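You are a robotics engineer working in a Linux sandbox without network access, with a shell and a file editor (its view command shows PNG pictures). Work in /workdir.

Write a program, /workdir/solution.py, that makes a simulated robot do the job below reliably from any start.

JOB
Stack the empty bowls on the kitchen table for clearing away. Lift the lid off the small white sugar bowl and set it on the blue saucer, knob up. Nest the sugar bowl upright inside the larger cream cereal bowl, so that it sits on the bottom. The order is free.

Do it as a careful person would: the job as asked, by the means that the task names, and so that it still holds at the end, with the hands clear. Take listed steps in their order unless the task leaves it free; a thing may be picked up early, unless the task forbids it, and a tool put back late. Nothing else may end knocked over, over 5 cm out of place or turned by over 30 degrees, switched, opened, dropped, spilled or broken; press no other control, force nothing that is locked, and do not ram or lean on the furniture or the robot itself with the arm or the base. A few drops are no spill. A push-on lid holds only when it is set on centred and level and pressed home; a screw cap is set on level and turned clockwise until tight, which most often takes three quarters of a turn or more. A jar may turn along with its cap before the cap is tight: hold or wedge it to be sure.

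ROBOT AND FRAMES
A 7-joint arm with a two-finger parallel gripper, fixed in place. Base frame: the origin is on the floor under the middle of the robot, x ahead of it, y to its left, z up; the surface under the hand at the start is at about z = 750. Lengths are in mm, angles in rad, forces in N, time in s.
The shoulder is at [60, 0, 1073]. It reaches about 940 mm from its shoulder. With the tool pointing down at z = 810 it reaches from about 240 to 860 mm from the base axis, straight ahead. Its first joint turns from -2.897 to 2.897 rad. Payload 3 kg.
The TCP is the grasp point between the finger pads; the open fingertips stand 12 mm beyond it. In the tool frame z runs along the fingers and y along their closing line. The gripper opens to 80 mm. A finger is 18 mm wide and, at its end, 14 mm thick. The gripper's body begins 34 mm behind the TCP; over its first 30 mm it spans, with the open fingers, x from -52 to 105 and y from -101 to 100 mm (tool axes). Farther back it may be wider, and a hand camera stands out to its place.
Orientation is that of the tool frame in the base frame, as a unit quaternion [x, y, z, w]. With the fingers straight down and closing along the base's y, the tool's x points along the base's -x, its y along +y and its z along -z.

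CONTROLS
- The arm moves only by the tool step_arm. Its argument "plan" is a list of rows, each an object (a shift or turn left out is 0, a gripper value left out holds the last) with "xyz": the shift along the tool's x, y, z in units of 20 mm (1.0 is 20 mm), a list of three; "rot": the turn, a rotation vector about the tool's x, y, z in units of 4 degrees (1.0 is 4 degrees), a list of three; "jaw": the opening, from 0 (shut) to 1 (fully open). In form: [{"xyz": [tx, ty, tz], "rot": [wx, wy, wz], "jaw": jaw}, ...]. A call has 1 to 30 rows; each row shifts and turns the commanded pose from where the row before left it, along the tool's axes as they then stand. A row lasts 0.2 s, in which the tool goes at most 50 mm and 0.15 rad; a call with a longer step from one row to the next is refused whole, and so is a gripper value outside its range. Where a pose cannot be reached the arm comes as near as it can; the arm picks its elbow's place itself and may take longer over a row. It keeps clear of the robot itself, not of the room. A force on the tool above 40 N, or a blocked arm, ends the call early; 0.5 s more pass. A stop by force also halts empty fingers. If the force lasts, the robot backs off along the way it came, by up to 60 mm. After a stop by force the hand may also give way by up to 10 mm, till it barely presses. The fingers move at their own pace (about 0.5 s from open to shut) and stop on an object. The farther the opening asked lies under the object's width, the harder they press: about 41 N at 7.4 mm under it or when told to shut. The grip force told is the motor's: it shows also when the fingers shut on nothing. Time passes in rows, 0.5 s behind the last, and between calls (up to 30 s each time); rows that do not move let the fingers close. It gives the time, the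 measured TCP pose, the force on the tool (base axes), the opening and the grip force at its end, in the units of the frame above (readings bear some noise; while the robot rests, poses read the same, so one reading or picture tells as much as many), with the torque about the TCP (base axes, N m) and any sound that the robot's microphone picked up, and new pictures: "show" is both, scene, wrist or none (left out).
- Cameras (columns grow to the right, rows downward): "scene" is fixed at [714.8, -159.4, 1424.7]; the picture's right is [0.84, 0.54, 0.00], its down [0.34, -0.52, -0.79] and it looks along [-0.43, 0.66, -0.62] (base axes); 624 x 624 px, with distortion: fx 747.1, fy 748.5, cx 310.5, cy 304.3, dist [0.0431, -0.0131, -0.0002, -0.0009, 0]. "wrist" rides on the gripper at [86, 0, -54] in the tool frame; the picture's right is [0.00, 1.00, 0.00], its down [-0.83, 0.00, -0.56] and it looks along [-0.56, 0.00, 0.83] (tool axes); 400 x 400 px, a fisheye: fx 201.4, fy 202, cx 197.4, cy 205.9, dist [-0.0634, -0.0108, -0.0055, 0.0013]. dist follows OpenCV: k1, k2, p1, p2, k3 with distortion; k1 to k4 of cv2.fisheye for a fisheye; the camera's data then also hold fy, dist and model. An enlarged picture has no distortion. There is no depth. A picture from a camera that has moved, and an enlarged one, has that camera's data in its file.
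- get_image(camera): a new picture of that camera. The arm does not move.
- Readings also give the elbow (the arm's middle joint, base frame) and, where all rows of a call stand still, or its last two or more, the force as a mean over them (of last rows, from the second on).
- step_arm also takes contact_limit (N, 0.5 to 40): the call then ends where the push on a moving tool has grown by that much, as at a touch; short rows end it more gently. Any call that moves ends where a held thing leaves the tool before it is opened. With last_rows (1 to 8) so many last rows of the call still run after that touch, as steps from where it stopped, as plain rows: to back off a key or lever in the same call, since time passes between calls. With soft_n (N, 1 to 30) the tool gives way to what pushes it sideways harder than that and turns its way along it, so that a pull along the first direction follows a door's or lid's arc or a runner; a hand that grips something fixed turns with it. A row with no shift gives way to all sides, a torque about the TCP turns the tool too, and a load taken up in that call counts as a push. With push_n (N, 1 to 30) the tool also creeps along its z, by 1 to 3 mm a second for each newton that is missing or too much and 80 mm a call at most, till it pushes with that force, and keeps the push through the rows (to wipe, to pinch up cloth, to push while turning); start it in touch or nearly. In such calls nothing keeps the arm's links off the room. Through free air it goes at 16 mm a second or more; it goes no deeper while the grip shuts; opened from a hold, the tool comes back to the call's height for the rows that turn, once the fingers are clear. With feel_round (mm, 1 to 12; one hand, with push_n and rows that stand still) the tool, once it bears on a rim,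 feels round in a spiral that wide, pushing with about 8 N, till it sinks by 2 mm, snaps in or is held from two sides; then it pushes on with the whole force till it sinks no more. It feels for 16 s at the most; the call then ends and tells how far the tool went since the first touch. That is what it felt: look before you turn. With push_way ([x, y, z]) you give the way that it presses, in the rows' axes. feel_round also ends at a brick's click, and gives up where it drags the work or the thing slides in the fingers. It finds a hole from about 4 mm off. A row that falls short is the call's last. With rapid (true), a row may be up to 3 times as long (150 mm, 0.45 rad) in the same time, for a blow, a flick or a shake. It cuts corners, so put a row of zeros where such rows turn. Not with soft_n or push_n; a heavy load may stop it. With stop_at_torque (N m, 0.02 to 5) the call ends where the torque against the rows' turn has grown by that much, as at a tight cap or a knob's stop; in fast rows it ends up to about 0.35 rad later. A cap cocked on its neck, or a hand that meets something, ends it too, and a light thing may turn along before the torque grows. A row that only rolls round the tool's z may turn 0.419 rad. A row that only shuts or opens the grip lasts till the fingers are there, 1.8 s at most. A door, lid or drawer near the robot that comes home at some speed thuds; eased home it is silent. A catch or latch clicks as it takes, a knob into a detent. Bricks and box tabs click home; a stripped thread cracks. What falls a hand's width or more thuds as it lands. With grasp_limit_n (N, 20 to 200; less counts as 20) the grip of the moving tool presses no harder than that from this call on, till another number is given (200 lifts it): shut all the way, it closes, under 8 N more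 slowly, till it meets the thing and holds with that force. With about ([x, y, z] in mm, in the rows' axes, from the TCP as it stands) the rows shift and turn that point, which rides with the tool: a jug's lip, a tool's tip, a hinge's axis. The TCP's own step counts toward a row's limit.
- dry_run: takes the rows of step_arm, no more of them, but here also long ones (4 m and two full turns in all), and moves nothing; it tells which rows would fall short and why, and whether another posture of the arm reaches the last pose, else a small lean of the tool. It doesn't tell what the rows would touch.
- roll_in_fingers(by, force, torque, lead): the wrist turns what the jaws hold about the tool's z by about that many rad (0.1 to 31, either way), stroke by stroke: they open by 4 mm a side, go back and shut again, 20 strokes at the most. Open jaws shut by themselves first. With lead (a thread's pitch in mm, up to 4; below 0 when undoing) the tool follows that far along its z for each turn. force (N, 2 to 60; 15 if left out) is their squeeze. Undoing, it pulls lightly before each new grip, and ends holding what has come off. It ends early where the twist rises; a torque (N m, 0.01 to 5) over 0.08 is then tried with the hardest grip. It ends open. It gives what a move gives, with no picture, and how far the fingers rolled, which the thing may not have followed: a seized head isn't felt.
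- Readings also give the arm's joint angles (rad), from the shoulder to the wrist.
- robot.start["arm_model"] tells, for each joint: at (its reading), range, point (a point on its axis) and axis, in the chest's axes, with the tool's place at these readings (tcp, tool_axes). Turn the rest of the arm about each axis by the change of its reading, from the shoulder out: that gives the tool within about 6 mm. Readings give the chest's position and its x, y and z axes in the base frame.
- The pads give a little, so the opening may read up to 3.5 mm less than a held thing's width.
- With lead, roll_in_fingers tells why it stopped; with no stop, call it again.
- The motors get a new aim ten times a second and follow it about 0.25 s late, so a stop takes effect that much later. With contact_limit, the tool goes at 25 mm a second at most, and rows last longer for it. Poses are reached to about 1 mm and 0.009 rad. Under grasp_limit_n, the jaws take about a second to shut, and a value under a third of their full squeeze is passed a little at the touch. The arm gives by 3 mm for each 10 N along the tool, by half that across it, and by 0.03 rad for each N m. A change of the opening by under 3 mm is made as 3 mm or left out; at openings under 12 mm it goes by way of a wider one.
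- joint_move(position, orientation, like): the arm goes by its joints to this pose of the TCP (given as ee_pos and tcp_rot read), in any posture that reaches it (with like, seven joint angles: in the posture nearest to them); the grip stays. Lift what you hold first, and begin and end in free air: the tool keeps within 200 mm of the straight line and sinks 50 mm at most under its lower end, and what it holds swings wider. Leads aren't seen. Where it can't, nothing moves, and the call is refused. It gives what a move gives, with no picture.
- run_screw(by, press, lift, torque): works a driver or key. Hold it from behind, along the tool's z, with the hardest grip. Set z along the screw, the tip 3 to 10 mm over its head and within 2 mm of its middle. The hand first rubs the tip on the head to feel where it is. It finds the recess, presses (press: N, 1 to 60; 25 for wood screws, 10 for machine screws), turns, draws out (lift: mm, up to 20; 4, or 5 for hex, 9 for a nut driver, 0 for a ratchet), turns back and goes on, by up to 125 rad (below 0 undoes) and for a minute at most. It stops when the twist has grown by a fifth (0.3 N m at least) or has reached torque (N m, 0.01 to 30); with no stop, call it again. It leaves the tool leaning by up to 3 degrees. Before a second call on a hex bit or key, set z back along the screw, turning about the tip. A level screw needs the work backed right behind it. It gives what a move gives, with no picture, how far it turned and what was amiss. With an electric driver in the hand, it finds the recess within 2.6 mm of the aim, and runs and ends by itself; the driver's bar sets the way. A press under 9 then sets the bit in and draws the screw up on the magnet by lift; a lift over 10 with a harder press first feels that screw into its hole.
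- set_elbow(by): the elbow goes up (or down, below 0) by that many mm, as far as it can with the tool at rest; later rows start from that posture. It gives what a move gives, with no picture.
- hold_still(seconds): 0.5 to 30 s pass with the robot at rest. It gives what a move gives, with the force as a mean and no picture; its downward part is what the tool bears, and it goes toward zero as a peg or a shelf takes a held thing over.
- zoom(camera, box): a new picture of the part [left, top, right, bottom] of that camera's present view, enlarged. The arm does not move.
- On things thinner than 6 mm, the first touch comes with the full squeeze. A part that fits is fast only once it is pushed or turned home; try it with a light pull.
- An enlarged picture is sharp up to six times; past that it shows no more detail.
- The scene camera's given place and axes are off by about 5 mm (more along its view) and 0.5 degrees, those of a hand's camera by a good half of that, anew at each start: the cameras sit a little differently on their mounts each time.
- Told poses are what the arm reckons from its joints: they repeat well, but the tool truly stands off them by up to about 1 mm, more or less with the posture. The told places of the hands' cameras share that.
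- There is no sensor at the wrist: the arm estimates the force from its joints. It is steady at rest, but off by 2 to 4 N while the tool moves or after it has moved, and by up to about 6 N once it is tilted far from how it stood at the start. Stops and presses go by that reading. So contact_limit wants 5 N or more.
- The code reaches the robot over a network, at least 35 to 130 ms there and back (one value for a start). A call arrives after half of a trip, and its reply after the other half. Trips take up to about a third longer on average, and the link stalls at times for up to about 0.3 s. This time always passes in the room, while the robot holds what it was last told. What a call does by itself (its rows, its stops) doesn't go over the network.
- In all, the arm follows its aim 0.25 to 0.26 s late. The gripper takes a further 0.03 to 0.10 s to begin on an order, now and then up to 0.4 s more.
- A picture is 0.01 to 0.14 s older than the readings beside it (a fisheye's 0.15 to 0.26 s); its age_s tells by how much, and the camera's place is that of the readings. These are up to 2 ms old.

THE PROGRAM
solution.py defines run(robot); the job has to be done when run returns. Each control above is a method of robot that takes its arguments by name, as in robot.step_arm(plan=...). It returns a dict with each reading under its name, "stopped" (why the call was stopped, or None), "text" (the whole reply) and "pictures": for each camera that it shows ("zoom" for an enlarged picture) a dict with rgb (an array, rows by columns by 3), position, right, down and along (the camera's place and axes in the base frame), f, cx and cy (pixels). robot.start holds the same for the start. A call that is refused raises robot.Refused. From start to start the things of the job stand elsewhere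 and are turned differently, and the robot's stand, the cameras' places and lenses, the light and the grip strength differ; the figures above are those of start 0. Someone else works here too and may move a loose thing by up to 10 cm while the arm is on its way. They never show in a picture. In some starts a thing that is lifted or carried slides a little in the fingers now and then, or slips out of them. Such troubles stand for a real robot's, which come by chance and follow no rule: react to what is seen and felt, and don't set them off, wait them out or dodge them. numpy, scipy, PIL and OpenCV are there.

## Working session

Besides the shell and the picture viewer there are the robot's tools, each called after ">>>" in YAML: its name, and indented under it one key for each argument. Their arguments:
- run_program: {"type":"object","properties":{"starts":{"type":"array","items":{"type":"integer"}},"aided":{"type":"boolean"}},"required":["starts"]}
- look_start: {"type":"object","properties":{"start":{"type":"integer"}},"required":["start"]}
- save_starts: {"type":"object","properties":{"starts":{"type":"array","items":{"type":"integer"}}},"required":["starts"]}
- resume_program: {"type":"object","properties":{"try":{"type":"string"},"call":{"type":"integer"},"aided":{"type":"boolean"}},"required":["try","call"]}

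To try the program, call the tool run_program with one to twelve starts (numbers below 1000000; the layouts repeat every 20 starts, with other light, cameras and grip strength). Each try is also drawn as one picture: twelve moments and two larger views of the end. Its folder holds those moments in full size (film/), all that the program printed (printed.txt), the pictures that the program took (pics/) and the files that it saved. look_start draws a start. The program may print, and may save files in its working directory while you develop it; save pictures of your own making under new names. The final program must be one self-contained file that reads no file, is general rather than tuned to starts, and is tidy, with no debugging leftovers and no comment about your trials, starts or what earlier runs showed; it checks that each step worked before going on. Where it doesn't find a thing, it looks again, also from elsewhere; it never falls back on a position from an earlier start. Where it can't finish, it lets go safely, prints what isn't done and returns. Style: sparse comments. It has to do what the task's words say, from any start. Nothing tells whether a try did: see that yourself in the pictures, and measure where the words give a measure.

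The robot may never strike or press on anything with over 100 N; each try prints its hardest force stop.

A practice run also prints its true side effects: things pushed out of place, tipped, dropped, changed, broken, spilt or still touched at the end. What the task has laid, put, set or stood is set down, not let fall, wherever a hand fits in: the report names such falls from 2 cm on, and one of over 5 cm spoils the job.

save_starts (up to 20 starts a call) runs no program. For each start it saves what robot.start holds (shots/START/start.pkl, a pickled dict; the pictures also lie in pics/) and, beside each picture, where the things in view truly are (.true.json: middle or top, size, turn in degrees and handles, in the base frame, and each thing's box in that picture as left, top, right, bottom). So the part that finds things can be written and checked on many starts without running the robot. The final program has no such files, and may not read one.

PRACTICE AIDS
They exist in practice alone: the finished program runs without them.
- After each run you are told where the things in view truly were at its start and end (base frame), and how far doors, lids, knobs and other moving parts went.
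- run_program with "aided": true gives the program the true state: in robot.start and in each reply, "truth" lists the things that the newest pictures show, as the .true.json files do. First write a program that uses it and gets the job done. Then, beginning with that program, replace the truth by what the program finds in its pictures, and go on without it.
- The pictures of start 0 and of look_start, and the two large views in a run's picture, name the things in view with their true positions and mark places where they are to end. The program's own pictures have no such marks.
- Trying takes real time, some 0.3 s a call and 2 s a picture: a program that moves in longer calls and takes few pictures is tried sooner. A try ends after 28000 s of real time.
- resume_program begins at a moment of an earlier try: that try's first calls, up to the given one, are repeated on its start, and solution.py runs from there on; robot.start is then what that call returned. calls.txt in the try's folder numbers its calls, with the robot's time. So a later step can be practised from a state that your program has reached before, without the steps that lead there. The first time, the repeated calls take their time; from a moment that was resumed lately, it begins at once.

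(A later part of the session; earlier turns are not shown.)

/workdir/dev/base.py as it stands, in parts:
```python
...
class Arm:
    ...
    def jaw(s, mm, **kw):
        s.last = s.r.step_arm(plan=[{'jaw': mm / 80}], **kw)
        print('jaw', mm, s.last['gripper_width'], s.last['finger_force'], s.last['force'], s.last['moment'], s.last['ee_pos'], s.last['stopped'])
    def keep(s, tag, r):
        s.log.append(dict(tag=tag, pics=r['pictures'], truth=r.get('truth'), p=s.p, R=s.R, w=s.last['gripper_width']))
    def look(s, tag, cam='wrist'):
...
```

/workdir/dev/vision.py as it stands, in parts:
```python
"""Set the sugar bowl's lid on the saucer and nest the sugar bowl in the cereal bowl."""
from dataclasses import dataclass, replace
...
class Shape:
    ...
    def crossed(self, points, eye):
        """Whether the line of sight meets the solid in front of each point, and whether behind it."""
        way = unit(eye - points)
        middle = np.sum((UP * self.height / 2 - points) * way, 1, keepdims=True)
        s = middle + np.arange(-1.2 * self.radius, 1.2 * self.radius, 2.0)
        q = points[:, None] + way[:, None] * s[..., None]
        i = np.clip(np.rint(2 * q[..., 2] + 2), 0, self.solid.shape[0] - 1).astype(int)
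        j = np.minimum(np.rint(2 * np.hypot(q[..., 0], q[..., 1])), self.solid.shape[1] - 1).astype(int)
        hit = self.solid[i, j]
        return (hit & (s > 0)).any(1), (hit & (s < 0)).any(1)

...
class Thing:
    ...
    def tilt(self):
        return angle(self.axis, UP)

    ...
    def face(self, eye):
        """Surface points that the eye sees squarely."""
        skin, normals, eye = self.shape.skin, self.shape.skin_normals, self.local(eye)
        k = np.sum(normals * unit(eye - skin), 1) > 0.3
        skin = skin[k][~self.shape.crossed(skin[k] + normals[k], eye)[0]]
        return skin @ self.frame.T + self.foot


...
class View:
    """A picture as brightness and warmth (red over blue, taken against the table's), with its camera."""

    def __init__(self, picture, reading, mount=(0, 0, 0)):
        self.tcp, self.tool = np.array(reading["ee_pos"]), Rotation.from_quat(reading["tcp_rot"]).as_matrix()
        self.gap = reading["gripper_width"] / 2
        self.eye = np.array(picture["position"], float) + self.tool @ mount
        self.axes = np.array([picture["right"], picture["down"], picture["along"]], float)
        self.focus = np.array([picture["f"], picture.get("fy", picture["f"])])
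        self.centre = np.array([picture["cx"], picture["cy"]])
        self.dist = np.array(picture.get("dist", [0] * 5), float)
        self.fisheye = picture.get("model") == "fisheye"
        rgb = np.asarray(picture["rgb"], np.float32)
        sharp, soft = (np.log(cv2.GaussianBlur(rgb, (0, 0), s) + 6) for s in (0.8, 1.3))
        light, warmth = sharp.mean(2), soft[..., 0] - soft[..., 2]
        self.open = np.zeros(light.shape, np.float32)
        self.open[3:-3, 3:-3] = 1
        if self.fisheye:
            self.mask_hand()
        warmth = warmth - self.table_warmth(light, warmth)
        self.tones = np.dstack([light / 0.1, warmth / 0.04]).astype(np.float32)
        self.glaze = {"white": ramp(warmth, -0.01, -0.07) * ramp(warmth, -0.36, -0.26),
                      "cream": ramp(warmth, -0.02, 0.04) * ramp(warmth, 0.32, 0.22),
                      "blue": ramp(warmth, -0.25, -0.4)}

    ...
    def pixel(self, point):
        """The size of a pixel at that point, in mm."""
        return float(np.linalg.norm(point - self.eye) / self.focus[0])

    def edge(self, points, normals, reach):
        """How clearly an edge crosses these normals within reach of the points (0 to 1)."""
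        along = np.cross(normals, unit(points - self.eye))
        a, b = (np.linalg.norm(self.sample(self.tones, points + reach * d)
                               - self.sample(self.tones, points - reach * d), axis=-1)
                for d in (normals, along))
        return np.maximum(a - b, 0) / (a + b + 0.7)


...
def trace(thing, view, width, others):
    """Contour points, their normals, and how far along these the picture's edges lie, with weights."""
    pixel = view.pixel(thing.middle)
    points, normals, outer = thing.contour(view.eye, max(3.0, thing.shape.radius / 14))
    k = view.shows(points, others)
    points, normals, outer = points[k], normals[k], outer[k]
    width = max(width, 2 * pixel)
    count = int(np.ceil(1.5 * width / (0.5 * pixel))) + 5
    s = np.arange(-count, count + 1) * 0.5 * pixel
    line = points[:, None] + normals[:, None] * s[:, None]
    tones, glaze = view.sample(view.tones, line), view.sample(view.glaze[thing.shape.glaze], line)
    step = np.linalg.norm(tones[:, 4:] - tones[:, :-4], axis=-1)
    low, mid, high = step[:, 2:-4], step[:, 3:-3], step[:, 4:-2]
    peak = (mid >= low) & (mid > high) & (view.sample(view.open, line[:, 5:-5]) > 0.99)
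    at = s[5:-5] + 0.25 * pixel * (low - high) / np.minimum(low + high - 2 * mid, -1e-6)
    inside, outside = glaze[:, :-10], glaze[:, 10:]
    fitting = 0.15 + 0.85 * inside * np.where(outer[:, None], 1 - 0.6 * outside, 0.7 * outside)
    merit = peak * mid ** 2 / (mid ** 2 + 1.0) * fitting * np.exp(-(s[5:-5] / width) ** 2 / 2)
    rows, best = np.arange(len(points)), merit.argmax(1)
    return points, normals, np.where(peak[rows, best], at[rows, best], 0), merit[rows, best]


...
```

View /tmp/m.png

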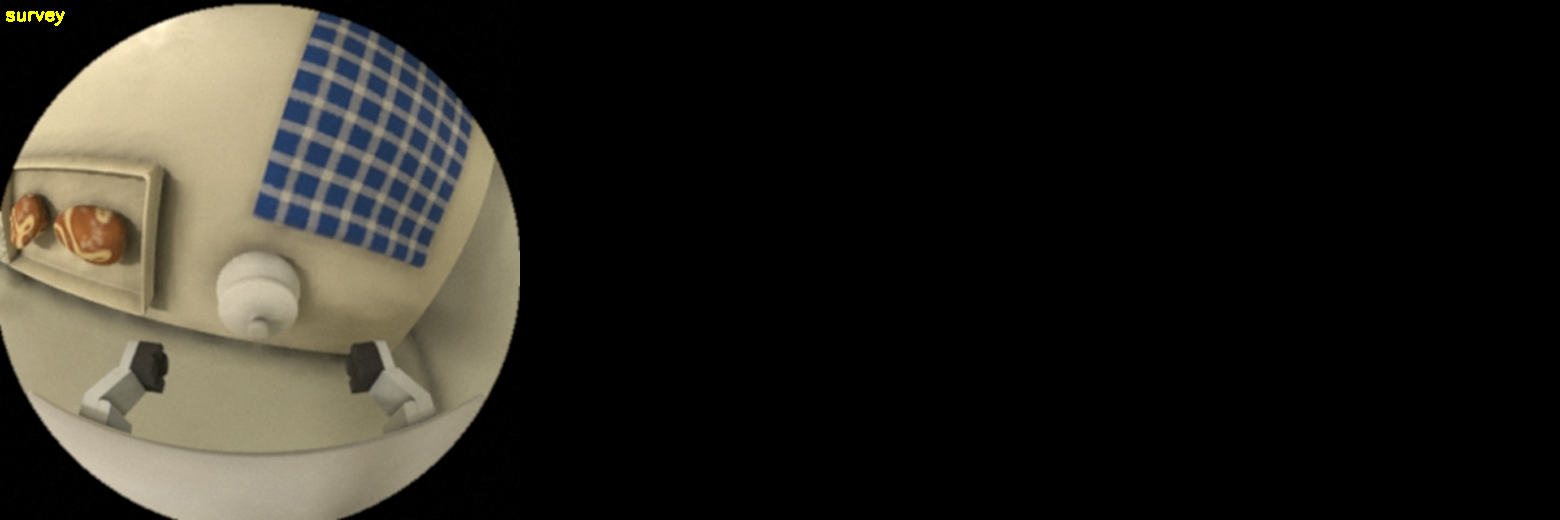

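```bash
cd /workdir; cp dev/vision.py /tmp/vision_old.py; cat > solution.py <<'E'
"""Set the sugar bowl's lid on the saucer and nest the sugar bowl in the cereal bowl."""
from dataclasses import dataclass, replace

import cv2
import numpy as np
from scipy.spatial.transform import Rotation

X, Y, UP = np.eye(3)
SHOULDER = np.array([60.0, 0.0, 1073.0])
TABLE = 750.0
CLUTTER = TABLE + 56
CARRY = TABLE + 82


# ---------------------------------------------------------------- geometry

def unit(v):
    return v / (np.linalg.norm(v, axis=-1, keepdims=True) + 1e-12)


def flat(v):
    return v * [1, 1, 0]


def at_height(v, z):
    return flat(v) + z * UP


def apart(a, b):
    return float(np.linalg.norm(flat(a - b)))


def angle(a, b):
    return float(np.degrees(np.arccos(np.clip(unit(a) @ unit(b), -1, 1))))


def turn(axis, degrees):
    return Rotation.from_rotvec(unit(axis) * np.radians(degrees)).as_matrix()


def align(a, b):
    return turn(np.cross(a, b), angle(a, b))


def outward(point):
    return unit(flat(point - SHOULDER))


def ring(count):
    a = np.linspace(0, 2 * np.pi, count, endpoint=False)
    return np.c_[np.cos(a), np.sin(a), np.zeros(count)]


def lattice(xs, ys, zs):
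    return np.stack(np.meshgrid(xs, ys, zs), -1).reshape(-1, 3)


def square(half, step):
    s = np.arange(-half, half + 1e-6, step)
    return lattice(s, s, [0.0])


def ramp(x, zero, one):
    return np.clip((x - zero) / (one - zero), 0, 1)


@dataclass(frozen=True)
class Pose:
    point: np.ndarray
    tool: np.ndarray

    @staticmethod
    def of(reading):
        return Pose(np.array(reading["ee_pos"], float), Rotation.from_quat(reading["tcp_rot"]).as_matrix())

    def shifted(self, shift):
        return Pose(self.point + shift, self.tool)

    def place(self, points):
        return points @ self.tool.T + self.point

    def turn_to(self, other):
        return Rotation.from_matrix(self.tool.T @ other.tool).as_rotvec(degrees=True)


# ---------------------------------------------------------------- crockery

class Shape:
    """A turned piece of crockery: its half section (radius, height), its glaze, and whether it is a cavity."""

    def __init__(self, section, glaze, hollow=None):
        p = np.array(section, float)
        self.glaze, self.hollow = glaze, hollow
        self.radius, self.height = p.max(0)
        self.starts, self.spans = p[:-1], np.diff(p, axis=0)
        self.normals = unit(self.spans)[:, ::-1] * [1, -1]
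        solid = np.zeros((2 * int(self.height) + 8, 2 * int(self.radius) + 8), np.uint8)
        cv2.fillPoly(solid, [np.rint((p + [0, 1]) * 32).astype(np.int32)], 1, shift=4)
        self.solid = cv2.erode(solid, np.ones((3, 3), np.uint8)) > 0
        area = np.cumsum(np.linalg.norm(self.spans, axis=1) * (p[:-1, 0] + p[1:, 0]))
        at = np.interp(np.linspace(0, area[-1], 202)[1:-1], np.r_[0, area], np.arange(len(p)))
        k, around = at.astype(int), ring(233)[np.arange(200) * 89 % 233]
        self.skin = self.sweep(p[k] + (at - k)[:, None] * self.spans[k], around)
        self.skin_normals = self.sweep(self.normals[k], around)

    @staticmethod
    def sweep(rz, around):
        return rz[..., :1] * around + rz[..., 1:] * UP

    def distance(self, points):
        rz = np.c_[np.hypot(points[:, 0], points[:, 1]), points[:, 2]][:, None] - self.starts
        along = np.clip(np.sum(rz * self.spans, -1) / np.sum(self.spans ** 2, -1), 0, 1)
        return float(np.linalg.norm(rz - along[..., None] * self.spans, axis=-1).min())

    def crossed(self, points, eye):
        """Whether the line of sight meets the solid in front of each point, and whether behind it."""
        way = unit(eye - points)
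        middle = np.sum((UP * self.height / 2 - points) * way, 1, keepdims=True)
        s = middle + np.arange(-1.2 * self.radius, 1.2 * self.radius, 2.0)
        q = points[:, None] + way[:, None] * s[..., None]
        i = np.clip(np.rint(2 * q[..., 2] + 2), 0, self.solid.shape[0] - 1).astype(int)
        j = np.minimum(np.rint(2 * np.hypot(q[..., 0], q[..., 1])), self.solid.shape[1] - 1).astype(int)
        hit = self.solid[i, j]
        return (hit & (s > 0)).any(1), (hit & (s < 0)).any(1)

    def contour(self, eye, gap):
        """Visible points where the surface turns from the eye, their normals, and which are outermost."""
        around = ring(int(2 * np.pi * self.radius / gap))
        corner = self.sweep(self.starts[1:, None], around)
        before = self.sweep(self.normals[:-1, None], around)
        after = self.sweep(self.normals[1:, None], around)
        a, b = np.sum(before * (eye - corner), -1), np.sum(after * (eye - corner), -1)
        k = a * b < 0
        points = [corner[k]]
        normals = [unit(before[k] * np.abs(b[k])[:, None] + after[k] * np.abs(a[k])[:, None])]
        distance, bearing = np.hypot(eye[0], eye[1]), np.arctan2(eye[1], eye[0])
        for start, span, n in zip(self.starts, self.spans, self.normals):
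            c = n @ (start - [0, eye[2]])
            if abs(c) < abs(n[0]) * distance:
                count = max(1, round(np.linalg.norm(span) / gap))
                rz = start + (np.arange(count)[:, None] + 0.5) / count * span
                for side in bearing + np.array([-1, 1]) * np.arccos(c / (n[0] * distance)):
                    out = np.array([np.cos(side), np.sin(side), 0])
                    points.append(self.sweep(rz, out))
                    normals.append(self.sweep(np.tile(n, (count, 1)), out))
        points, normals = np.vstack(points), np.vstack(normals)
        k = np.unique(np.rint(points / gap) @ [1, 1e3, 1e6], return_index=True)[1]
        points, normals = points[k], normals[k]
        hidden, inner = self.crossed(points + 0.5 * normals, eye)
        return points[~hidden], normals[~hidden], ~inner[~hidden]


BOWL_SIDE = [(0, 0), (28, 0), (28, 5), (31.5, 9), (37, 16), (42, 24), (44.4, 31), (44.8, 37), (42.6, 47),
             (38, 56), (36.7, 59.5), (38, 62), (39.5, 64)]
LID_TOP = [(38.8, 7), (39.8, 9.3), (37.5, 11), (25, 15), (12, 18), (5.5, 19), (4.6, 24), (7.3, 27), (8.9, 30),
           (8.4, 33), (6.5, 36), (0, 36.5)]
LID_SEAT = 58.0
BOWL = Shape(BOWL_SIDE + [(38.2, 65.7), (35, 65), (34.2, 63), (34, 57), (37, 47), (41, 34), (35, 18),
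                          (26, 7), (0, 6)], "white", hollow=True)
LID = Shape([(0, 8), (30, 8), (30, 0), (33.3, 0), (33.3, 7)] + LID_TOP, "white", hollow=False)
LIDDED = Shape(BOWL_SIDE + [(r, z + LID_SEAT) for r, z in LID_TOP], "white", hollow=False)
SAUCER = Shape([(0, 0), (35, 0), (36, 4), (55, 9), (73.3, 17), (74.2, 19), (73, 20), (55, 12.5), (34, 7.5),
                (0, 6)], "blue")
CEREAL = Shape([(0, 0), (36, 0), (36, 6), (50, 15), (62, 30), (70, 48), (74.2, 66), (72.8, 67.7), (71.5, 67.7),
                (70.6, 66), (66, 48), (58, 31), (47, 17), (33, 8), (0, 8)], "cream")

# The shapes that each thing may show, each with the height of its foot over the table.
LOOKS = {"lid": [(LIDDED, 0), (LID, LID_SEAT), (LID, 6)], "sugar bowl": [(BOWL, 0), (BOWL, 8)],
         "saucer": [(SAUCER, 0)], "cereal bowl": [(CEREAL, 0)]}


@dataclass(frozen=True)
class Thing:
    shape: Shape
    foot: np.ndarray
    axis: np.ndarray
    score: float = 0.0

    @property
    def frame(self):
        x = unit(np.cross(Y if abs(self.axis[1]) < 0.9 else X, self.axis))
        return np.stack([x, np.cross(self.axis, x), self.axis], 1)

    @property
    def middle(self):
        return self.at(self.shape.height / 2)

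    @property
    def top(self):
        return self.at(self.shape.height)

    def at(self, height):
        return self.foot + height * self.axis

    def local(self, points):
        return (points - self.foot) @ self.frame

    def shifted(self, shift):
        return replace(self, foot=self.foot + shift)

    def turned(self, rotation, about):
        return replace(self, foot=about + rotation @ (self.foot - about), axis=rotation @ self.axis)

    def seen_from(self, pose):
        return self.shifted(-pose.point).turned(pose.tool.T, np.zeros(3))

    def carried_by(self, pose):
        return self.turned(pose.tool, np.zeros(3)).shifted(pose.point)

    def distance(self, points):
        return self.shape.distance(self.local(points))

    def hides(self, points, eye):
        return self.shape.crossed(self.local(points), self.local(eye))[0]

    def contour(self, eye, gap):
        points, normals, outer = self.shape.contour(self.local(eye), gap)
        return points @ self.frame.T + self.foot, normals @ self.frame.T, outer

    def face(self, eye):
        """Surface points that the eye sees squarely."""
        skin, normals, eye = self.shape.skin, self.shape.skin_normals, self.local(eye)
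        k = np.sum(normals * unit(eye - skin), 1) > 0.3
        skin = skin[k][~self.shape.crossed(skin[k] + normals[k], eye)[0]]
        return skin @ self.frame.T + self.foot


# ------------------------------------------------------------------ vision

PAD_OUTLINE = np.array([[8.3, -2.2, 10], [8.3, 9.2, 10], [9.3, 8.2, -5.4], [-7.7, 7.5, -6], [-7.7, -0.9, -5.5]])


class View:
    """A picture as brightness and warmth (red over blue, taken against the table's), with its camera."""

    def __init__(self, picture, reading, mount):
        self.hand, self.gap = Pose.of(reading), reading["gripper_width"] / 2
        self.fisheye = picture.get("model") == "fisheye"
        self.eye = np.array(picture["position"], float) + self.fisheye * self.hand.tool @ mount
        self.axes = np.array([picture["right"], picture["down"], picture["along"]], float)
        self.focus = np.array([picture["f"], picture.get("fy", picture["f"])])
        self.centre = np.array([picture["cx"], picture["cy"]])
        self.dist = np.array(picture.get("dist", [0] * 5), float)
        rgb = np.asarray(picture["rgb"], np.float32)
        sharp, soft = (np.log(cv2.GaussianBlur(rgb, (0, 0), s) + 6) for s in (0.8, 1.3))
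        self.light, warmth = sharp.mean(2), soft[..., 0] - soft[..., 2]
        self.open = np.zeros(warmth.shape, np.float32)
        self.open[3:-3, 3:-3] = 1
        if self.fisheye:
            self.mask_hand()
        warmth = warmth - self.table_warmth(warmth)
        self.tones = np.dstack([self.light / 0.1, warmth / 0.04]).astype(np.float32)
        self.glaze = {"white": ramp(warmth, -0.01, -0.07) * ramp(warmth, -0.36, -0.26),
                      "cream": ramp(warmth, -0.02, 0.04) * ramp(warmth, 0.32, 0.22),
                      "blue": ramp(warmth, -0.25, -0.4)}

    def project(self, points):
        q, k = (points - self.eye) @ self.axes.T, self.dist
        if self.fisheye:
            r = np.hypot(q[..., 0], q[..., 1]) + 1e-9
            t = np.minimum(np.arctan2(r, q[..., 2]), 1.5)
            scale = t * np.polyval([*k[::-1], 1], t * t) / r
        else:
            depth = np.maximum(q[..., 2], 1)
            r2 = np.minimum((q[..., 0] ** 2 + q[..., 1] ** 2) / depth ** 2, 2)
            scale = np.polyval([k[4], k[1], k[0], 1], r2) / depth
        return q[..., :2] * scale[..., None] * self.focus + self.centre

    def sample(self, layer, points):
        uv = self.project(points).astype(np.float32)
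        rows = uv.reshape(-1, 2)
        padded = np.resize(rows, (len(rows) // 256 + 1, 256, 2))
        out = cv2.remap(layer, padded, None, cv2.INTER_LINEAR).reshape(-1, *layer.shape[2:])
        return out[:len(rows)].reshape(uv.shape[:-1] + layer.shape[2:])

    def shows(self, points, others=()):
        seen = self.sample(self.open, points) > 0.99
        for other in others:
            seen &= ~other.hides(points, self.eye)
        return seen

    def pixel(self, point):
        """The size of a pixel at that point, in mm."""
        return float(np.linalg.norm(point - self.eye) / self.focus[0])

    def mask_hand(self):
        rows, columns = np.indices(self.open.shape)
        self.open[np.hypot(columns - self.centre[0], rows - self.centre[1]) > 0.485 * len(rows)] = 0
        boxes = [((-60, 24), (y, y + 10), (-70, -32)) for y in range(-110, 110, 10)]
        for side in (-1, 1):
            boxes.append(((-11, 11), (side * (self.gap - 2), side * (self.gap + 16)), (-12, 14)))
            boxes.append(((-12, 12), (side * (self.gap + 2), side * (self.gap + 28)), (-36, -10)))
        for box in boxes:
            corners = self.project(self.hand.place(lattice(*box)))
            cv2.fillConvexPoly(self.open, cv2.convexHull(corners.astype(np.int32)), 0)

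    def table_warmth(self, warmth):
        top = square(850, 15) + TABLE * UP
        reach = np.hypot(top[:, 0], top[:, 1])
        top = top[(reach > 300) & (reach < 850) & (top[:, 0] > -100)]
        top = top[self.shows(top)]
        if len(top) < 20:
            return float(np.median(warmth[self.open > 0]))
        tones = self.sample(np.dstack([self.light, warmth]), top)
        tones = tones[tones[:, 0] >= np.median(tones[:, 0])]
        mode = np.median(tones, 0)
        for _ in range(5):
            weight = np.exp(-np.sum(((tones - mode) / [0.3, 0.04]) ** 2, 1) / 2) + 1e-12
            mode = weight @ tones / weight.sum()
        return float(mode[1])

    def edge(self, points, normals, reach):
        """How clearly an edge crosses these normals within reach of the points (0 to 1)."""
        along = np.cross(normals, unit(points - self.eye))
        a, b = (np.linalg.norm(self.sample(self.tones, points + reach * d)
                               - self.sample(self.tones, points - reach * d), axis=-1)
                for d in (normals, along))
        return np.maximum(a - b, 0) / (a + b + 0.7)


def camera_mount(view):
    """How far the hand camera sits from its given place, told by the outlines of the black pads."""
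    points, normals = [], []
    for side in (-1, 1):
        pad = view.hand.place((PAD_OUTLINE + view.gap * Y) * [1, side, 1])
        sides = np.diff(pad, axis=0)
        along = pad[:-1] + np.linspace(0.15, 0.85, 7)[:, None, None] * sides
        out = unit(np.cross(sides, view.eye - along))
        points.append(along.reshape(-1, 3))
        normals.append((out * np.sign(np.sum(out * (along - pad.mean(0)), -1, keepdims=True))).reshape(-1, 3))
    points, normals = np.vstack(points), np.vstack(normals)
    light, best = np.exp(view.light), np.zeros(3)
    for step, count, reach in ((1.0, 10, 1.2), (0.2, 7, 0.5)):
        s = step * np.arange(-count, count + 1)
        shifts = best + lattice(s, s, s)
        spots = points - (shifts @ view.hand.tool.T)[:, None]
        inside, outside = (view.sample(light, spots + d * normals) for d in (-reach, reach))
        contrast = np.tanh(2 * (outside - inside) / (outside + inside + 1e-6)).mean(1)
        best = shifts[contrast.argmax()]
    return best if contrast.max() > 0.3 else None


def table_edge(view, point):
    """The outward normal and offset of a table edge behind the point, where a wall may rise."""
    normals = ring(120)
    normals = normals[normals @ outward(point) > 0]
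    reach, along = np.arange(40, 220, 4.0), np.arange(-200, 201, 16.0)
    lines = (at_height(point, TABLE) + normals[:, None, None] * reach[:, None, None]
             + np.cross(UP, normals)[:, None, None] * along[:, None])
    light, seen = view.sample(view.light, lines), view.shows(lines)
    seen = seen[:, 3:] & seen[:, :-3]
    score = (np.tanh((light[:, :-3] - light[:, 3:]) / 0.15) * seen).sum(2) / np.maximum(seen.sum(2), 12)
    i, j = np.unravel_index(score.argmax(), score.shape)
    return (normals[i], normals[i] @ point + reach[j] + 6) if score[i, j] > 0.8 else None


def trace(thing, view, width, others):
    """Contour points, their normals, and how far along these the picture's edges lie, with weights."""
    pixel = view.pixel(thing.middle)
    points, normals, outer = thing.contour(view.eye, max(3.0, thing.shape.radius / 14))
    k = view.shows(points, others)
    points, normals, outer = points[k], normals[k], outer[k]
    width = max(width, 2 * pixel)
    count = int(np.ceil(3 * width / pixel)) + 5
    s = np.arange(-count, count + 1) * 0.5 * pixel
    line = points[:, None] + normals[:, None] * s[:, None]
    tones, glaze = view.sample(view.tones, line), view.sample(view.glaze[thing.shape.glaze], line)
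    step = np.linalg.norm(tones[:, 4:] - tones[:, :-4], axis=-1)
    low, mid, high = step[:, 2:-4], step[:, 3:-3], step[:, 4:-2]
    peak = (mid >= low) & (mid > high) & view.shows(line[:, 5:-5])
    at = s[5:-5] + 0.25 * pixel * (low - high) / np.minimum(low + high - 2 * mid, -1e-6)
    inside, outside = glaze[:, :-10], glaze[:, 10:]
    fitting = 0.15 + 0.85 * inside * np.where(outer[:, None], 1 - 0.6 * outside, 0.7 * outside)
    merit = peak * mid ** 2 / (mid ** 2 + 1.0) * fitting * np.exp(-(s[5:-5] / width) ** 2 / 2)
    rows, best = np.arange(len(points)), merit.argmax(1)
    return points, normals, np.where(peak[rows, best], at[rows, best], 0), merit[rows, best]


def outline_match(thing, view, others):
    points, normals, outer = thing.contour(view.eye, 3.0)
    k = view.shows(points, others)
    if k.sum() < 12:
        return 0.0
    edge = view.edge(points[k], normals[k], max(1.3, 1.6 * view.pixel(thing.middle)))
    return float(np.average(ramp(edge, 0.05, 0.4), weights=np.where(outer[k], 1, 0.6)) * ramp(k.mean(), 0.1, 0.45))


def surface_match(thing, view, others):
    """Whether the glaze is right, and the shading: dark in the open sugar bowl, even on its lid."""
    face = thing.face(view.eye)
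    face = face[view.shows(face, others)]
    if len(face) < 3:
        return 0.0
    match = ramp(view.sample(view.glaze[thing.shape.glaze], face).mean(), 0.1, 0.7)
    if thing.shape.hollow is not None:
        spread = np.ptp(np.percentile(view.sample(view.light, face), [15, 85]))
        match *= 0.55 + 0.45 * (ramp(spread, 0.3, 0.55) if thing.shape.hollow else ramp(spread, 0.7, 0.42))
    return float(match)


def fit(thing, view, others=(), leeway=(50, 1, 0.3), widths=(8, 6, 4, 3, 2, 1.5, 1.5)):
    """Draw a thing onto the picture's edges, given its leeway sideways, in height and in tilt."""
    stiff = np.diag(1 / np.array([leeway[0], leeway[0], leeway[1], *[np.radians(leeway[2])] * 3]) ** 2)
    gone = np.zeros(6)
    for width in widths:
        points, normals, offset, merit = trace(thing, view, width, others)
        slope = np.c_[normals, np.cross(points - thing.middle, normals)]
        change = np.zeros(6)
        for _ in range(4):
            weight = 0.3 * merit / (1 + ((offset - slope @ change) / (0.4 * width)) ** 2)
            change = np.linalg.solve(slope.T * weight @ slope + stiff, slope.T * weight @ offset - stiff @ gone)
        gone += change
        thing = thing.turned(Rotation.from_rotvec(change[3:]).as_matrix(), thing.middle).shifted(change[:3])
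    return replace(thing, score=outline_match(thing, view, others))


def distinct(things, spacing):
    kept = []
    for thing in sorted(things, key=lambda t: -t.score):
        if all(apart(thing.middle, other.middle) > spacing for other in kept):
            kept.append(thing)
    return kept


def search(pattern, view, half):
    """Likely places for the pattern, shifted sideways by up to half, best first."""
    glaze, found = view.glaze[pattern.shape.glaze], []
    for tile in square(half - 50, 100):
        thing = pattern.shifted(tile)
        if apart(thing.foot, SHOULDER) > 1020:
            continue
        shifts, face = square(47.5, 5), thing.face(view.eye)[::2]
        spots = face + shifts[:, None]
        seen = view.shows(spots)
        share = (view.sample(glaze, spots) * seen).sum(1) / np.maximum(seen.sum(1), 0.4 * len(face) + 1e-6)
        shifts, share = shifts[share > 0.3], share[share > 0.3]
        if not len(shifts):
            continue
        points, normals, outer = thing.contour(view.eye, thing.shape.radius / 7)
        spots, reach = points + shifts[:, None], max(4.0, 2 * view.pixel(thing.middle))
        seen = view.shows(spots)
        drop = view.sample(glaze, spots - reach * normals) - view.sample(glaze, spots + reach * normals)
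        edge = (view.edge(spots, normals, reach) + 0.3 * drop * outer) * seen
        score = edge.sum(1) / np.maximum(seen.sum(1), 0.6 * len(points)) * ramp(share, 0.1, 0.7)
        found += [replace(thing.shifted(shifts[k]), score=score[k]) for k in np.argsort(-score)[:8]]
    return distinct(found, 15)


def recognise(name, view, near, half, others=()):
    """The named thing's possible places around a point, best first; it may stand level or askew."""
    def rated(thing, trust=1.0):
        return replace(thing, score=trust * thing.score * surface_match(thing, view, others))

    found = []
    for shape, height in LOOKS[name]:
        guesses = search(Thing(shape, at_height(near, TABLE + height), UP), view, half)
        found += [rated(fit(guess, view, others)) for guess in guesses[:4]]
    for level in sorted(found, key=lambda t: -t.score)[:3] if view.fisheye else ():
        for axis in [UP, *ring(5)]:
            askew = fit(level.turned(turn(axis, 20), level.middle), view, others, leeway=(50, 20, 15))
            if askew.foot[2] > TABLE - 6:
                found.append(rated(askew, 0.93))
    return distinct(found, 50)


# --------------------------------------------------------------------- arm

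class Trouble(Exception):
    """A step did not go as it was meant to."""


class Arm:
    def __init__(self, robot):
        self.robot, self.reading, self.mounts = robot, robot.start, []

    @property
    def pose(self):
        return Pose.of(self.reading)

    @property
    def width(self):
        return self.reading["gripper_width"]

    def view(self, picture):
        mount = np.median(self.mounts, 0) if self.mounts else np.zeros(3)
        return View(picture, self.reading, mount)

    def look(self, camera="wrist"):
        reply = self.robot.get_image(camera=camera)
        self.reading, picture = {**self.reading, **reply}, reply["pictures"][camera]
        if camera == "wrist" and self.width > 78 and len(self.mounts) < 5:
            mount = camera_mount(View(picture, self.reading, np.zeros(3)))
            if mount is not None:
                self.mounts.append(mount)
        return self.view(picture)

    def jaw(self, width):
        self.reading = self.robot.step_arm(plan=[{"jaw": min(width / 80, 1.0)}])

    def follow(self, poses, step, jaw=None, **limits):
        """Go straight from pose to pose; tell whether the arm was stopped on the way."""
        rows, start = [], self.pose
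        for end in poses:
            shift, spin = end.point - start.point, start.turn_to(end)
            count = int(max(1, np.ceil(np.linalg.norm(shift) / step), np.ceil(np.linalg.norm(spin) / 6)))
            for i in range(count):
                tool = start.tool @ turn(spin, np.linalg.norm(spin) * i / count)
                rows.append({"xyz": (shift @ tool / count / 20).tolist(), "rot": (spin / count / 4).tolist()})
            start = end
        if jaw is not None:
            rows[0]["jaw"] = jaw / 80
        for i in range(0, len(rows), 30):
            self.reading = self.robot.step_arm(plan=rows[i:i + 30], **limits)
            if self.reading["stopped"]:
                return True
        return False

    def move(self, *poses, step=40, jaw=None, **limits):
        for route in (poses, poses[-1:]):
            if self.follow(route, step, jaw, **limits):
                raise Trouble(self.reading["stopped"])
            if np.linalg.norm(self.pose.point - poses[-1].point) < 3:
                return
        raise Trouble("the arm fell short of its aim")


HAND_BODY = np.vstack([lattice(np.linspace(-30, 30, 7), np.linspace(-101, 101, 21), [-34]),
                       lattice(np.linspace(40, 105, 7), np.linspace(-24, 24, 5), [-40]), [[-52, 0, -64]]])
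FINGER = np.vstack([lattice([-9, 0, 9], [0, 14], [12, 4, -4, -12]), lattice([-10, 10], [4, 26], [-22])])


def hand_down(point):
    """The tool upright over a point, with its camera toward the robot."""
    out = outward(point)
    return np.stack([-out, np.cross(UP, out), -UP], 1)


def way_out(pose, axis):
    """The direction nearest to an axis that runs along the pads' faces."""
    closing = pose.tool[:, 1]
    return unit(axis - (axis @ closing) * closing)


def strain(pose, opening, things, gripped=None, wall=None):
    """How awkward a pose is: in reach, in twist and lean, and in how near the hand comes to anything."""
    z = pose.tool[:, 2]
    flange = pose.point - 207 * z - SHOULDER
    wrist = np.linalg.norm(flange - 88 * unit(flange - (flange @ z) * z))
    twist = angle(flat(-pose.tool[:, 0]), outward(pose.point))
    cost = 3 * max(0, wrist - 703) + max(0, 245 - wrist) + twist / 10 + max(0, twist - 95) + angle(z, -UP) / 3
    body, finger = pose.place(HAND_BODY), FINGER + opening / 2 * Y
    hand = np.vstack([body, pose.place(finger), pose.place(finger * [1, -1, 1])])
    gaps = [hand[:, 2].min() - TABLE] + [t.distance(hand) for t in things if apart(t.foot, pose.point) < 220]
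    if gripped is not None:
        gaps.append(gripped.distance(body))
    cost += sum(4 * max(0, 6 - gap) for gap in gaps) + max(0, CLUTTER - body[:, 2].min()) / 2
    if wall is not None:
        cost += max(0, (hand @ wall[0]).max() - wall[1] + 10) / 2
    return cost


# --------------------------------------------------------------------- job

@dataclass(frozen=True)
class Task:
    name: str
    shape: Shape
    goal: str
    floor: float       # height of the goal's inner bottom
    depth: float       # the grip's depth under the top
    radius: float      # its distance from the axis
    roll: float        # its slope, in degrees
    opening: float
    widths: tuple      # what the jaws read while they hold it
    tolerance: float


TASKS = (Task("lid", LID, "saucer", 6, 5.5, 0, 0, 48, (11, 23), 14),
         Task("sugar bowl", BOWL, "cereal bowl", 8, 10.7, 38.5, 9, 28, (1.5, 11), 10))


class Job:
    def __init__(self, robot):
        self.arm, self.refused = Arm(robot), robot.Refused
        self.known = {}
        self.held = self.origin = None
        self.undone = list(TASKS)
        self.first_views = [self.arm.view(picture) for picture in robot.start["pictures"].values()]
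        self.home = self.arm.pose

    def run(self):
        tries = dict.fromkeys(TASKS, 0)
        while task := next((t for t in self.undone if tries[t] < 4), None):
            tries[task] += 1
            try:
                self.locate(task.goal)
                self.pick(task)
                self.place(task)
                if not self.in_place(task):
                    raise Trouble("it does not sit right")
                self.undone.remove(task)
            except (Trouble, self.refused) as trouble:
                print(f"{task.name}: {trouble}")
                self.recover(task)
            if not self.undone:
                self.undone = [t for t in TASKS if not self.in_place(t)]
        self.arm.follow([self.arm.pose.shifted(60 * UP)], 30)

    def others(self, name):
        return [thing for key, thing in self.known.items() if key != name]

    def in_hand(self):
        return self.held.carried_by(self.arm.pose)

    # Finding things

    def look(self):
        """A picture from the hand; it also tells how a held thing now sits in the fingers."""
        view = self.arm.look()
        if self.held is not None:
            if self.arm.width < 1.5:
                raise Trouble("it slipped out of the fingers")
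            thing, hand = self.in_hand(), view.hand
            swings = [thing.turned(turn(hand.tool[:, 1], a), hand.point) for a in (0, -12, 12, -25, 25)]
            fits = [fit(swing, view, (), (5, 5, 10), (5, 4, 3, 2, 1.5, 1)) for swing in swings]
            best = max(fits, key=lambda t: t.score - 0.003 * angle(t.axis, thing.axis))
            if best.score > 0.5:
                self.held = best.seen_from(hand)
        return view

    def spot(self, name, view, near, half):
        others = [] if self.held is None else [self.in_hand()]
        found = recognise(name, view, near, half, others)
        return found[0] if found and found[0].score > 0.62 else None

    def hover(self, point, height):
        """Bring the hand camera, or the held thing, over a point."""
        if self.held is not None:
            self.carry(at_height(point, CARRY))
            return
        start, route = self.arm.pose.point, []
        reach = np.clip(apart(point, SHOULDER) - 70, 350, 750)
        end = at_height(SHOULDER + reach * outward(point), TABLE + height)
        if angle(outward(start), outward(end)) > 40:
            bend = SHOULDER + unit(outward(start) + outward(end)) * (apart(start, SHOULDER) + reach) / 2
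            route.append(Pose(at_height(bend, max(start[2], end[2])), hand_down(bend)))
        self.arm.move(*route, Pose(end, hand_down(end)), jaw=80)

    def wide_views(self):
        yield self.first_views
        for bearing in (0, 30, -30):
            out = turn(UP, bearing) @ outward(self.known.get("saucer", Thing(None, self.home.point, UP)).foot)
            self.hover(SHOULDER + 450 * out, 340)
            yield [self.look(), self.arm.look("scene")]

    def guesses(self, name):
        """Places to look at, each with the heights to look from: high first where the place is unknown."""
        if name in self.known:
            yield self.known[name].foot, (180,)
        for views in self.wide_views():
            found = [thing for view in views for thing in recognise(name, view, 400 * X, 800)]
            for thing in distinct(found, 60)[:3]:
                if thing.score > 0.45:
                    yield thing.foot, (260, 180)

    def locate(self, name):
        for point, heights in self.guesses(name):
            for count, height in enumerate(heights + (180, 180), 1):
                self.hover(point, height)
                view = self.look()
                thing = self.spot(name, view, point, 150)
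                if thing is None:
                    break
                if count >= len(heights) and apart(thing.foot, point) < 25:
                    self.known[name] = thing
                    return view
                point = thing.foot
        raise Trouble(f"the {name} was not found")

    def in_place(self, task):
        view = self.locate(task.goal)
        goal = self.known[task.goal]
        thing = self.spot(task.name, view, goal.foot, 100)
        if thing is None:
            return False
        self.known[task.name] = thing
        offset = goal.local(thing.foot) - task.floor * UP
        return np.hypot(*offset[:2]) < task.tolerance and abs(offset[2]) < 8 and angle(thing.axis, goal.axis) < 12

    # Taking up

    def best_grip(self, task, thing, wall):
        now, options = self.arm.pose, []
        square_on = align(UP, thing.axis)
        for twist in range(-90, 91, 10):
            tool = square_on @ turn(UP, twist) @ hand_down(thing.foot)
            for side in (1, -1) if task.radius else (1,):
                point = thing.top - task.depth * thing.axis + side * task.radius * tool[:, 1]
                options += [Pose(point, tool @ turn(X, -side * task.roll) @ turn(Y, -lean))
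                            for lean in range(-21, 43, 3)]
        return min(options, key=lambda pose: strain(pose, task.opening, self.others(task.name), thing, wall)
                   + np.linalg.norm(now.turn_to(pose)) / 25)

    def pick(self, task):
        view = self.locate(task.name)
        thing = self.known[task.name]
        wall = table_edge(view, thing.foot)
        for _ in range(4):
            grip = self.best_grip(task, thing, wall)
            way = way_out(grip, thing.axis)
            above = grip.shifted(way * max(45, TABLE + 110 - grip.point[2]))
            self.arm.move(above, jaw=task.opening)
            seen = self.spot(task.name, self.look(), thing.foot, 150)
            if seen is None:
                raise Trouble("it is no longer where it was seen")
            shift, swing = seen.top - thing.top, angle(seen.axis, thing.axis)
            thing = self.known[task.name] = seen
            if np.linalg.norm(shift) < 6 and swing < 10:
                break
        else:
            raise Trouble("it does not keep its place")
        self.arm.move(above.shifted(shift), grip.shifted(shift), step=10, contact_limit=8)
        if np.linalg.norm((seen := fit(thing, self.look())).top - thing.top) > 6 or seen.score < 0.45:
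            raise Trouble("it is not between the fingers")
        self.arm.jaw(0)
        if not task.widths[0] < self.arm.width < task.widths[1]:
            raise Trouble(f"the fingers shut to {self.arm.width} mm")
        self.origin = Thing(task.shape, thing.top - task.shape.height * thing.axis, thing.axis)
        self.held = self.origin.seen_from(self.arm.pose)
        del self.known[task.name]
        if task.shape is LID and self.origin.foot[2] > TABLE + LID_SEAT - 10:
            self.known["sugar bowl"] = Thing(BOWL, at_height(thing.foot, TABLE), UP)
        self.arm.move(self.arm.pose.shifted(UP * max(30, TABLE + 48 - self.origin.foot[2])), step=12)
        self.look()

    # Setting down

    def holding_pose(self, foot, axis=UP):
        """The handiest pose of the tool that holds the thing on that foot and axis."""
        now = self.arm.pose
        level = align(now.tool @ self.held.axis, axis) @ now.tool
        tools = {spin: turn(axis, spin) @ level for spin in range(-120, 121, 10)}
        poses = {spin: Pose(foot - tool @ self.held.foot, tool) for spin, tool in tools.items()}
        things = list(self.known.values())
        return poses[min(poses, key=lambda spin: strain(poses[spin], 17, things) + abs(spin) / 25)]

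    def carry(self, foot):
        """Carry the thing low and level, first drawing it clear of what stands at the table's back."""
        start = self.in_hand().foot
        draw = np.clip(min(apart(start, SHOULDER) - apart(foot, SHOULDER), apart(start, foot) - 140), 0, 120)
        clear = at_height(start - draw * outward(start), max(start[2], foot[2]))
        route = [clear, foot] if np.linalg.norm(clear - start) > 5 else [foot]
        self.arm.move(*map(self.holding_pose, route), step=25)

    def lower(self, foot, axis):
        """Lower the thing till it bears; tell how far over that foot it then stands."""
        pose = self.holding_pose(foot, axis)
        self.arm.move(pose.shifted(10 * UP), step=10, contact_limit=8)
        if not self.arm.follow([pose.shifted(-16 * UP)], 3, contact_limit=5.5):
            raise Trouble("nothing bears it")
        if self.arm.width < 1.5:
            raise Trouble("it slipped out of the fingers")
        return self.in_hand().foot[2] - foot[2]

    def place(self, task):
        for _ in range(3):
            self.locate(task.goal)
            goal = self.known[task.goal]
            foot = goal.at(task.floor)
            pose = self.holding_pose(foot, goal.axis)
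            self.arm.move(pose.shifted((CARRY - foot[2]) * UP), pose.shifted(28 * UP), step=15)
            seen = fit(goal, self.look(), [self.in_hand()])
            if apart(seen.foot, goal.foot) < 8 and seen.score > 0.55 and self.lower(foot, goal.axis) < 6:
                self.let_go(task)
                return
        raise Trouble(f"it does not go down on the {task.goal}")

    def let_go(self, task):
        if self.held is not None:
            self.known[task.name], self.held = self.in_hand(), None
        if self.arm.reading["finger_force"] > 5:
            self.arm.jaw(self.arm.width + 11)
        pose = self.arm.pose
        clear = pose.shifted(30 * way_out(pose, UP))
        self.arm.follow([clear, Pose(at_height(clear.point, max(clear.point[2], TABLE + 130)), pose.tool)], 12)

    def recover(self, task):
        """Put back what is still held, then open and draw the hand up."""
        if self.held is not None and self.arm.width > 1.5:
            try:
                self.carry(at_height(self.origin.foot, CARRY))
                self.lower(self.origin.foot, self.origin.axis)
            except (Trouble, self.refused):
                if self.arm.width > 1.5:
                    drop = self.in_hand().foot[2] - TABLE + 10
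                    self.arm.follow([self.arm.pose.shifted(-drop * UP)], 4, contact_limit=6)
        self.let_go(task)


def run(robot):
    job = Job(robot)
    try:
        job.run()
    except (Trouble, robot.Refused) as trouble:
        print(f"Stopped: {trouble}")
    for task in job.undone:
        print(f"Not done: the {task.name} is not set on the bottom of the {task.goal}.")
E
cat > dev/wrap.py <<'E'


# ---- development log
import pickle as _pk, traceback as _tb
_L = open("notes.txt", "w"); _KEEP = []
def _n(*a):
    print(*a, file=_L); _L.flush()
def _f(t):
    if t is None: return None
    nm = [k for k, v in globals().items() if v is t.shape][0]
    return f"{nm} foot {np.round(t.foot, 1)} tilt {angle(t.axis, UP):.1f} sc {t.score:.2f}"
def _wrap(cls, name, show):
    old = getattr(cls, name)
    def new(self, *a, **k):
        r = old(self, *a, **k); s = show(self, a, k, r)
        if s: _n(name, s)
        return r
    setattr(cls, name, new)
def _rel(p):
    return f"twist {angle(flat(-p.tool[:, 0]), outward(p.point)):.0f} lean {angle(p.tool[:, 2], -UP):.0f}"
_wrap(Arm, "follow", lambda s, a, k, r: f"{np.round(a[0][-1].point)} {_rel(s.pose)} err {np.round(s.pose.point - a[0][-1].point, 1)} w {s.width} F {s.reading['force']} t {s.reading['time']} {(s.reading['stopped'] or '')[:70]}")
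_wrap(Arm, "jaw", lambda s, a, k, r: f"{a} w {s.width} f {s.reading['finger_force']} F {s.reading['force']}")
def _keep(s, a, k, r):
    _KEEP.append(dict(reading={**s.reading}, mounts=list(s.mounts))); return f"#{len(_KEEP) - 1} {a} mounts {len(s.mounts)} {np.round(s.mounts[-1], 1) if s.mounts else ''}"
_wrap(Arm, "look", _keep)
_wrap(Job, "look", lambda s, a, k, r: s.held is not None and f"held {_f(s.in_hand())} rel {np.round(s.held.foot, 1)}")
_wrap(Job, "spot", lambda s, a, k, r: f"{a[0]} {_f(r)}")
_wrap(Job, "in_place", lambda s, a, k, r: f"{a[0].name} {r}")
_wrap(Job, "lower", lambda s, a, k, r: f"{r:.1f}")
_wrap(Job, "best_grip", lambda s, a, k, r: f"{_rel(r)} wall {a[2]} strain {strain(r, a[0].opening, s.others(a[0].name), a[1], a[2]):.1f}")
_wrap(Job, "recover", lambda s, a, k, r: "done")
_run = run
def run(robot):
    try: _run(robot)
    except Exception: _n(_tb.format_exc()); raise
    finally: _pk.dump(_KEEP, open("keep.pkl", "wb"))
E
cp solution.py dev/main.py; cat > dev/build.sh <<'E'
#!/bin/bash
cd /workdir; cat dev/main.py "$@" > solution.py; python3 -c "import solution"
E
chmod +x dev/build.sh; dev/build.sh dev/wrap.py; rm -f notes.txt; python3 --version; python3 -c "import scipy;print(scipy.__version__)"
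```

```text
Python 3.13.15
1.16.1
```

>>> run_program:
  starts: [44,45]

```text
start 44: the program ran to its end; ended at 113 s after 65 calls; force stops 0; side effects: none; picture: runs/006_start44/film.png
truly, at the start (base frame, mm): sugar bowl lid middle [431.0, 686.0, 826.0], turned -15.0 degrees; saucer middle [365.0, 426.0, 760.0], turned 4.0 degrees; sugar bowl middle [431.0, 686.0, 782.0], turned -15.0 degrees; cereal bowl top [414.0, 115.0, 758.0], turned 46.0 degrees; cereal bowl middle [414.0, 115.0, 784.0], turned 46.0 degrees; teaspoon middle [580.0, 127.0, 757.0], turned 45.0 degrees; bread roll middle [661.0, 433.0, 778.0]; lid middle [827.0, 375.0, 960.0], turned -45.0 degrees; bread roll middle [567.0, 528.0, 776.0]; bread tray middle [617.0, 482.0, 770.0], turned -45.0 degrees; tumbler middle [754.0, 260.0, 796.0], turned -45.0 degrees
truly, at the end (base frame, mm): sugar bowl lid middle [365.0, 424.0, 774.0], turned -23.0 degrees; saucer middle [365.0, 426.0, 760.0], turned 4.0 degrees; sugar bowl middle [417.0, 116.0, 790.0], turned -69.0 degrees; cereal bowl top [414.0, 115.0, 758.0], turned 46.0 degrees; cereal bowl middle [414.0, 115.0, 784.0], turned 46.0 degrees; teaspoon middle [580.0, 127.0, 757.0], turned 45.0 degrees; tumbler middle [754.0, 260.0, 796.0], turned -45.0 degrees
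sugar bowl: stopped in row 5: the held thing left the tool; the commanded pose is now the measured one

start 45: the program ran to its end; ended at 91 s after 53 calls; force stops 0; side effects: none; picture: runs/006_start45/film.png
truly, at the start (base frame, mm): sugar bowl lid middle [396.0, 721.0, 826.0], turned -15.0 degrees; saucer middle [339.0, 495.0, 760.0], turned -45.0 degrees; sugar bowl middle [396.0, 721.0, 782.0], turned -15.0 degrees; cereal bowl top [358.0, 238.0, 758.0], turned 5.0 degrees; tea towel middle [166.0, 621.0, 753.0], its own corners [[-33.0, 584.0, 751.0], [-28.0, 582.0, 753.0], [-24.0, 587.0, 754.0], [-21.0, 591.0, 756.0]], 26% lying open; cereal bowl middle [358.0, 238.0, 784.0], turned 5.0 degrees
truly, at the end (base frame, mm): sugar bowl lid middle [340.0, 496.0, 774.0], turned -11.0 degrees; saucer middle [339.0, 495.0, 760.0], turned -45.0 degrees; sugar bowl middle [359.0, 241.0, 790.0], turned -44.0 degrees; cereal bowl top [358.0, 238.0, 758.0], turned 5.0 degrees; cereal bowl middle [358.0, 238.0, 784.0], turned 5.0 degrees; teaspoon middle [544.0, 163.0, 757.0], turned 45.0 degrees; bread roll middle [626.0, 468.0, 778.0]; tumbler middle [719.0, 295.0, 796.0], turned -45.0 degrees
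```

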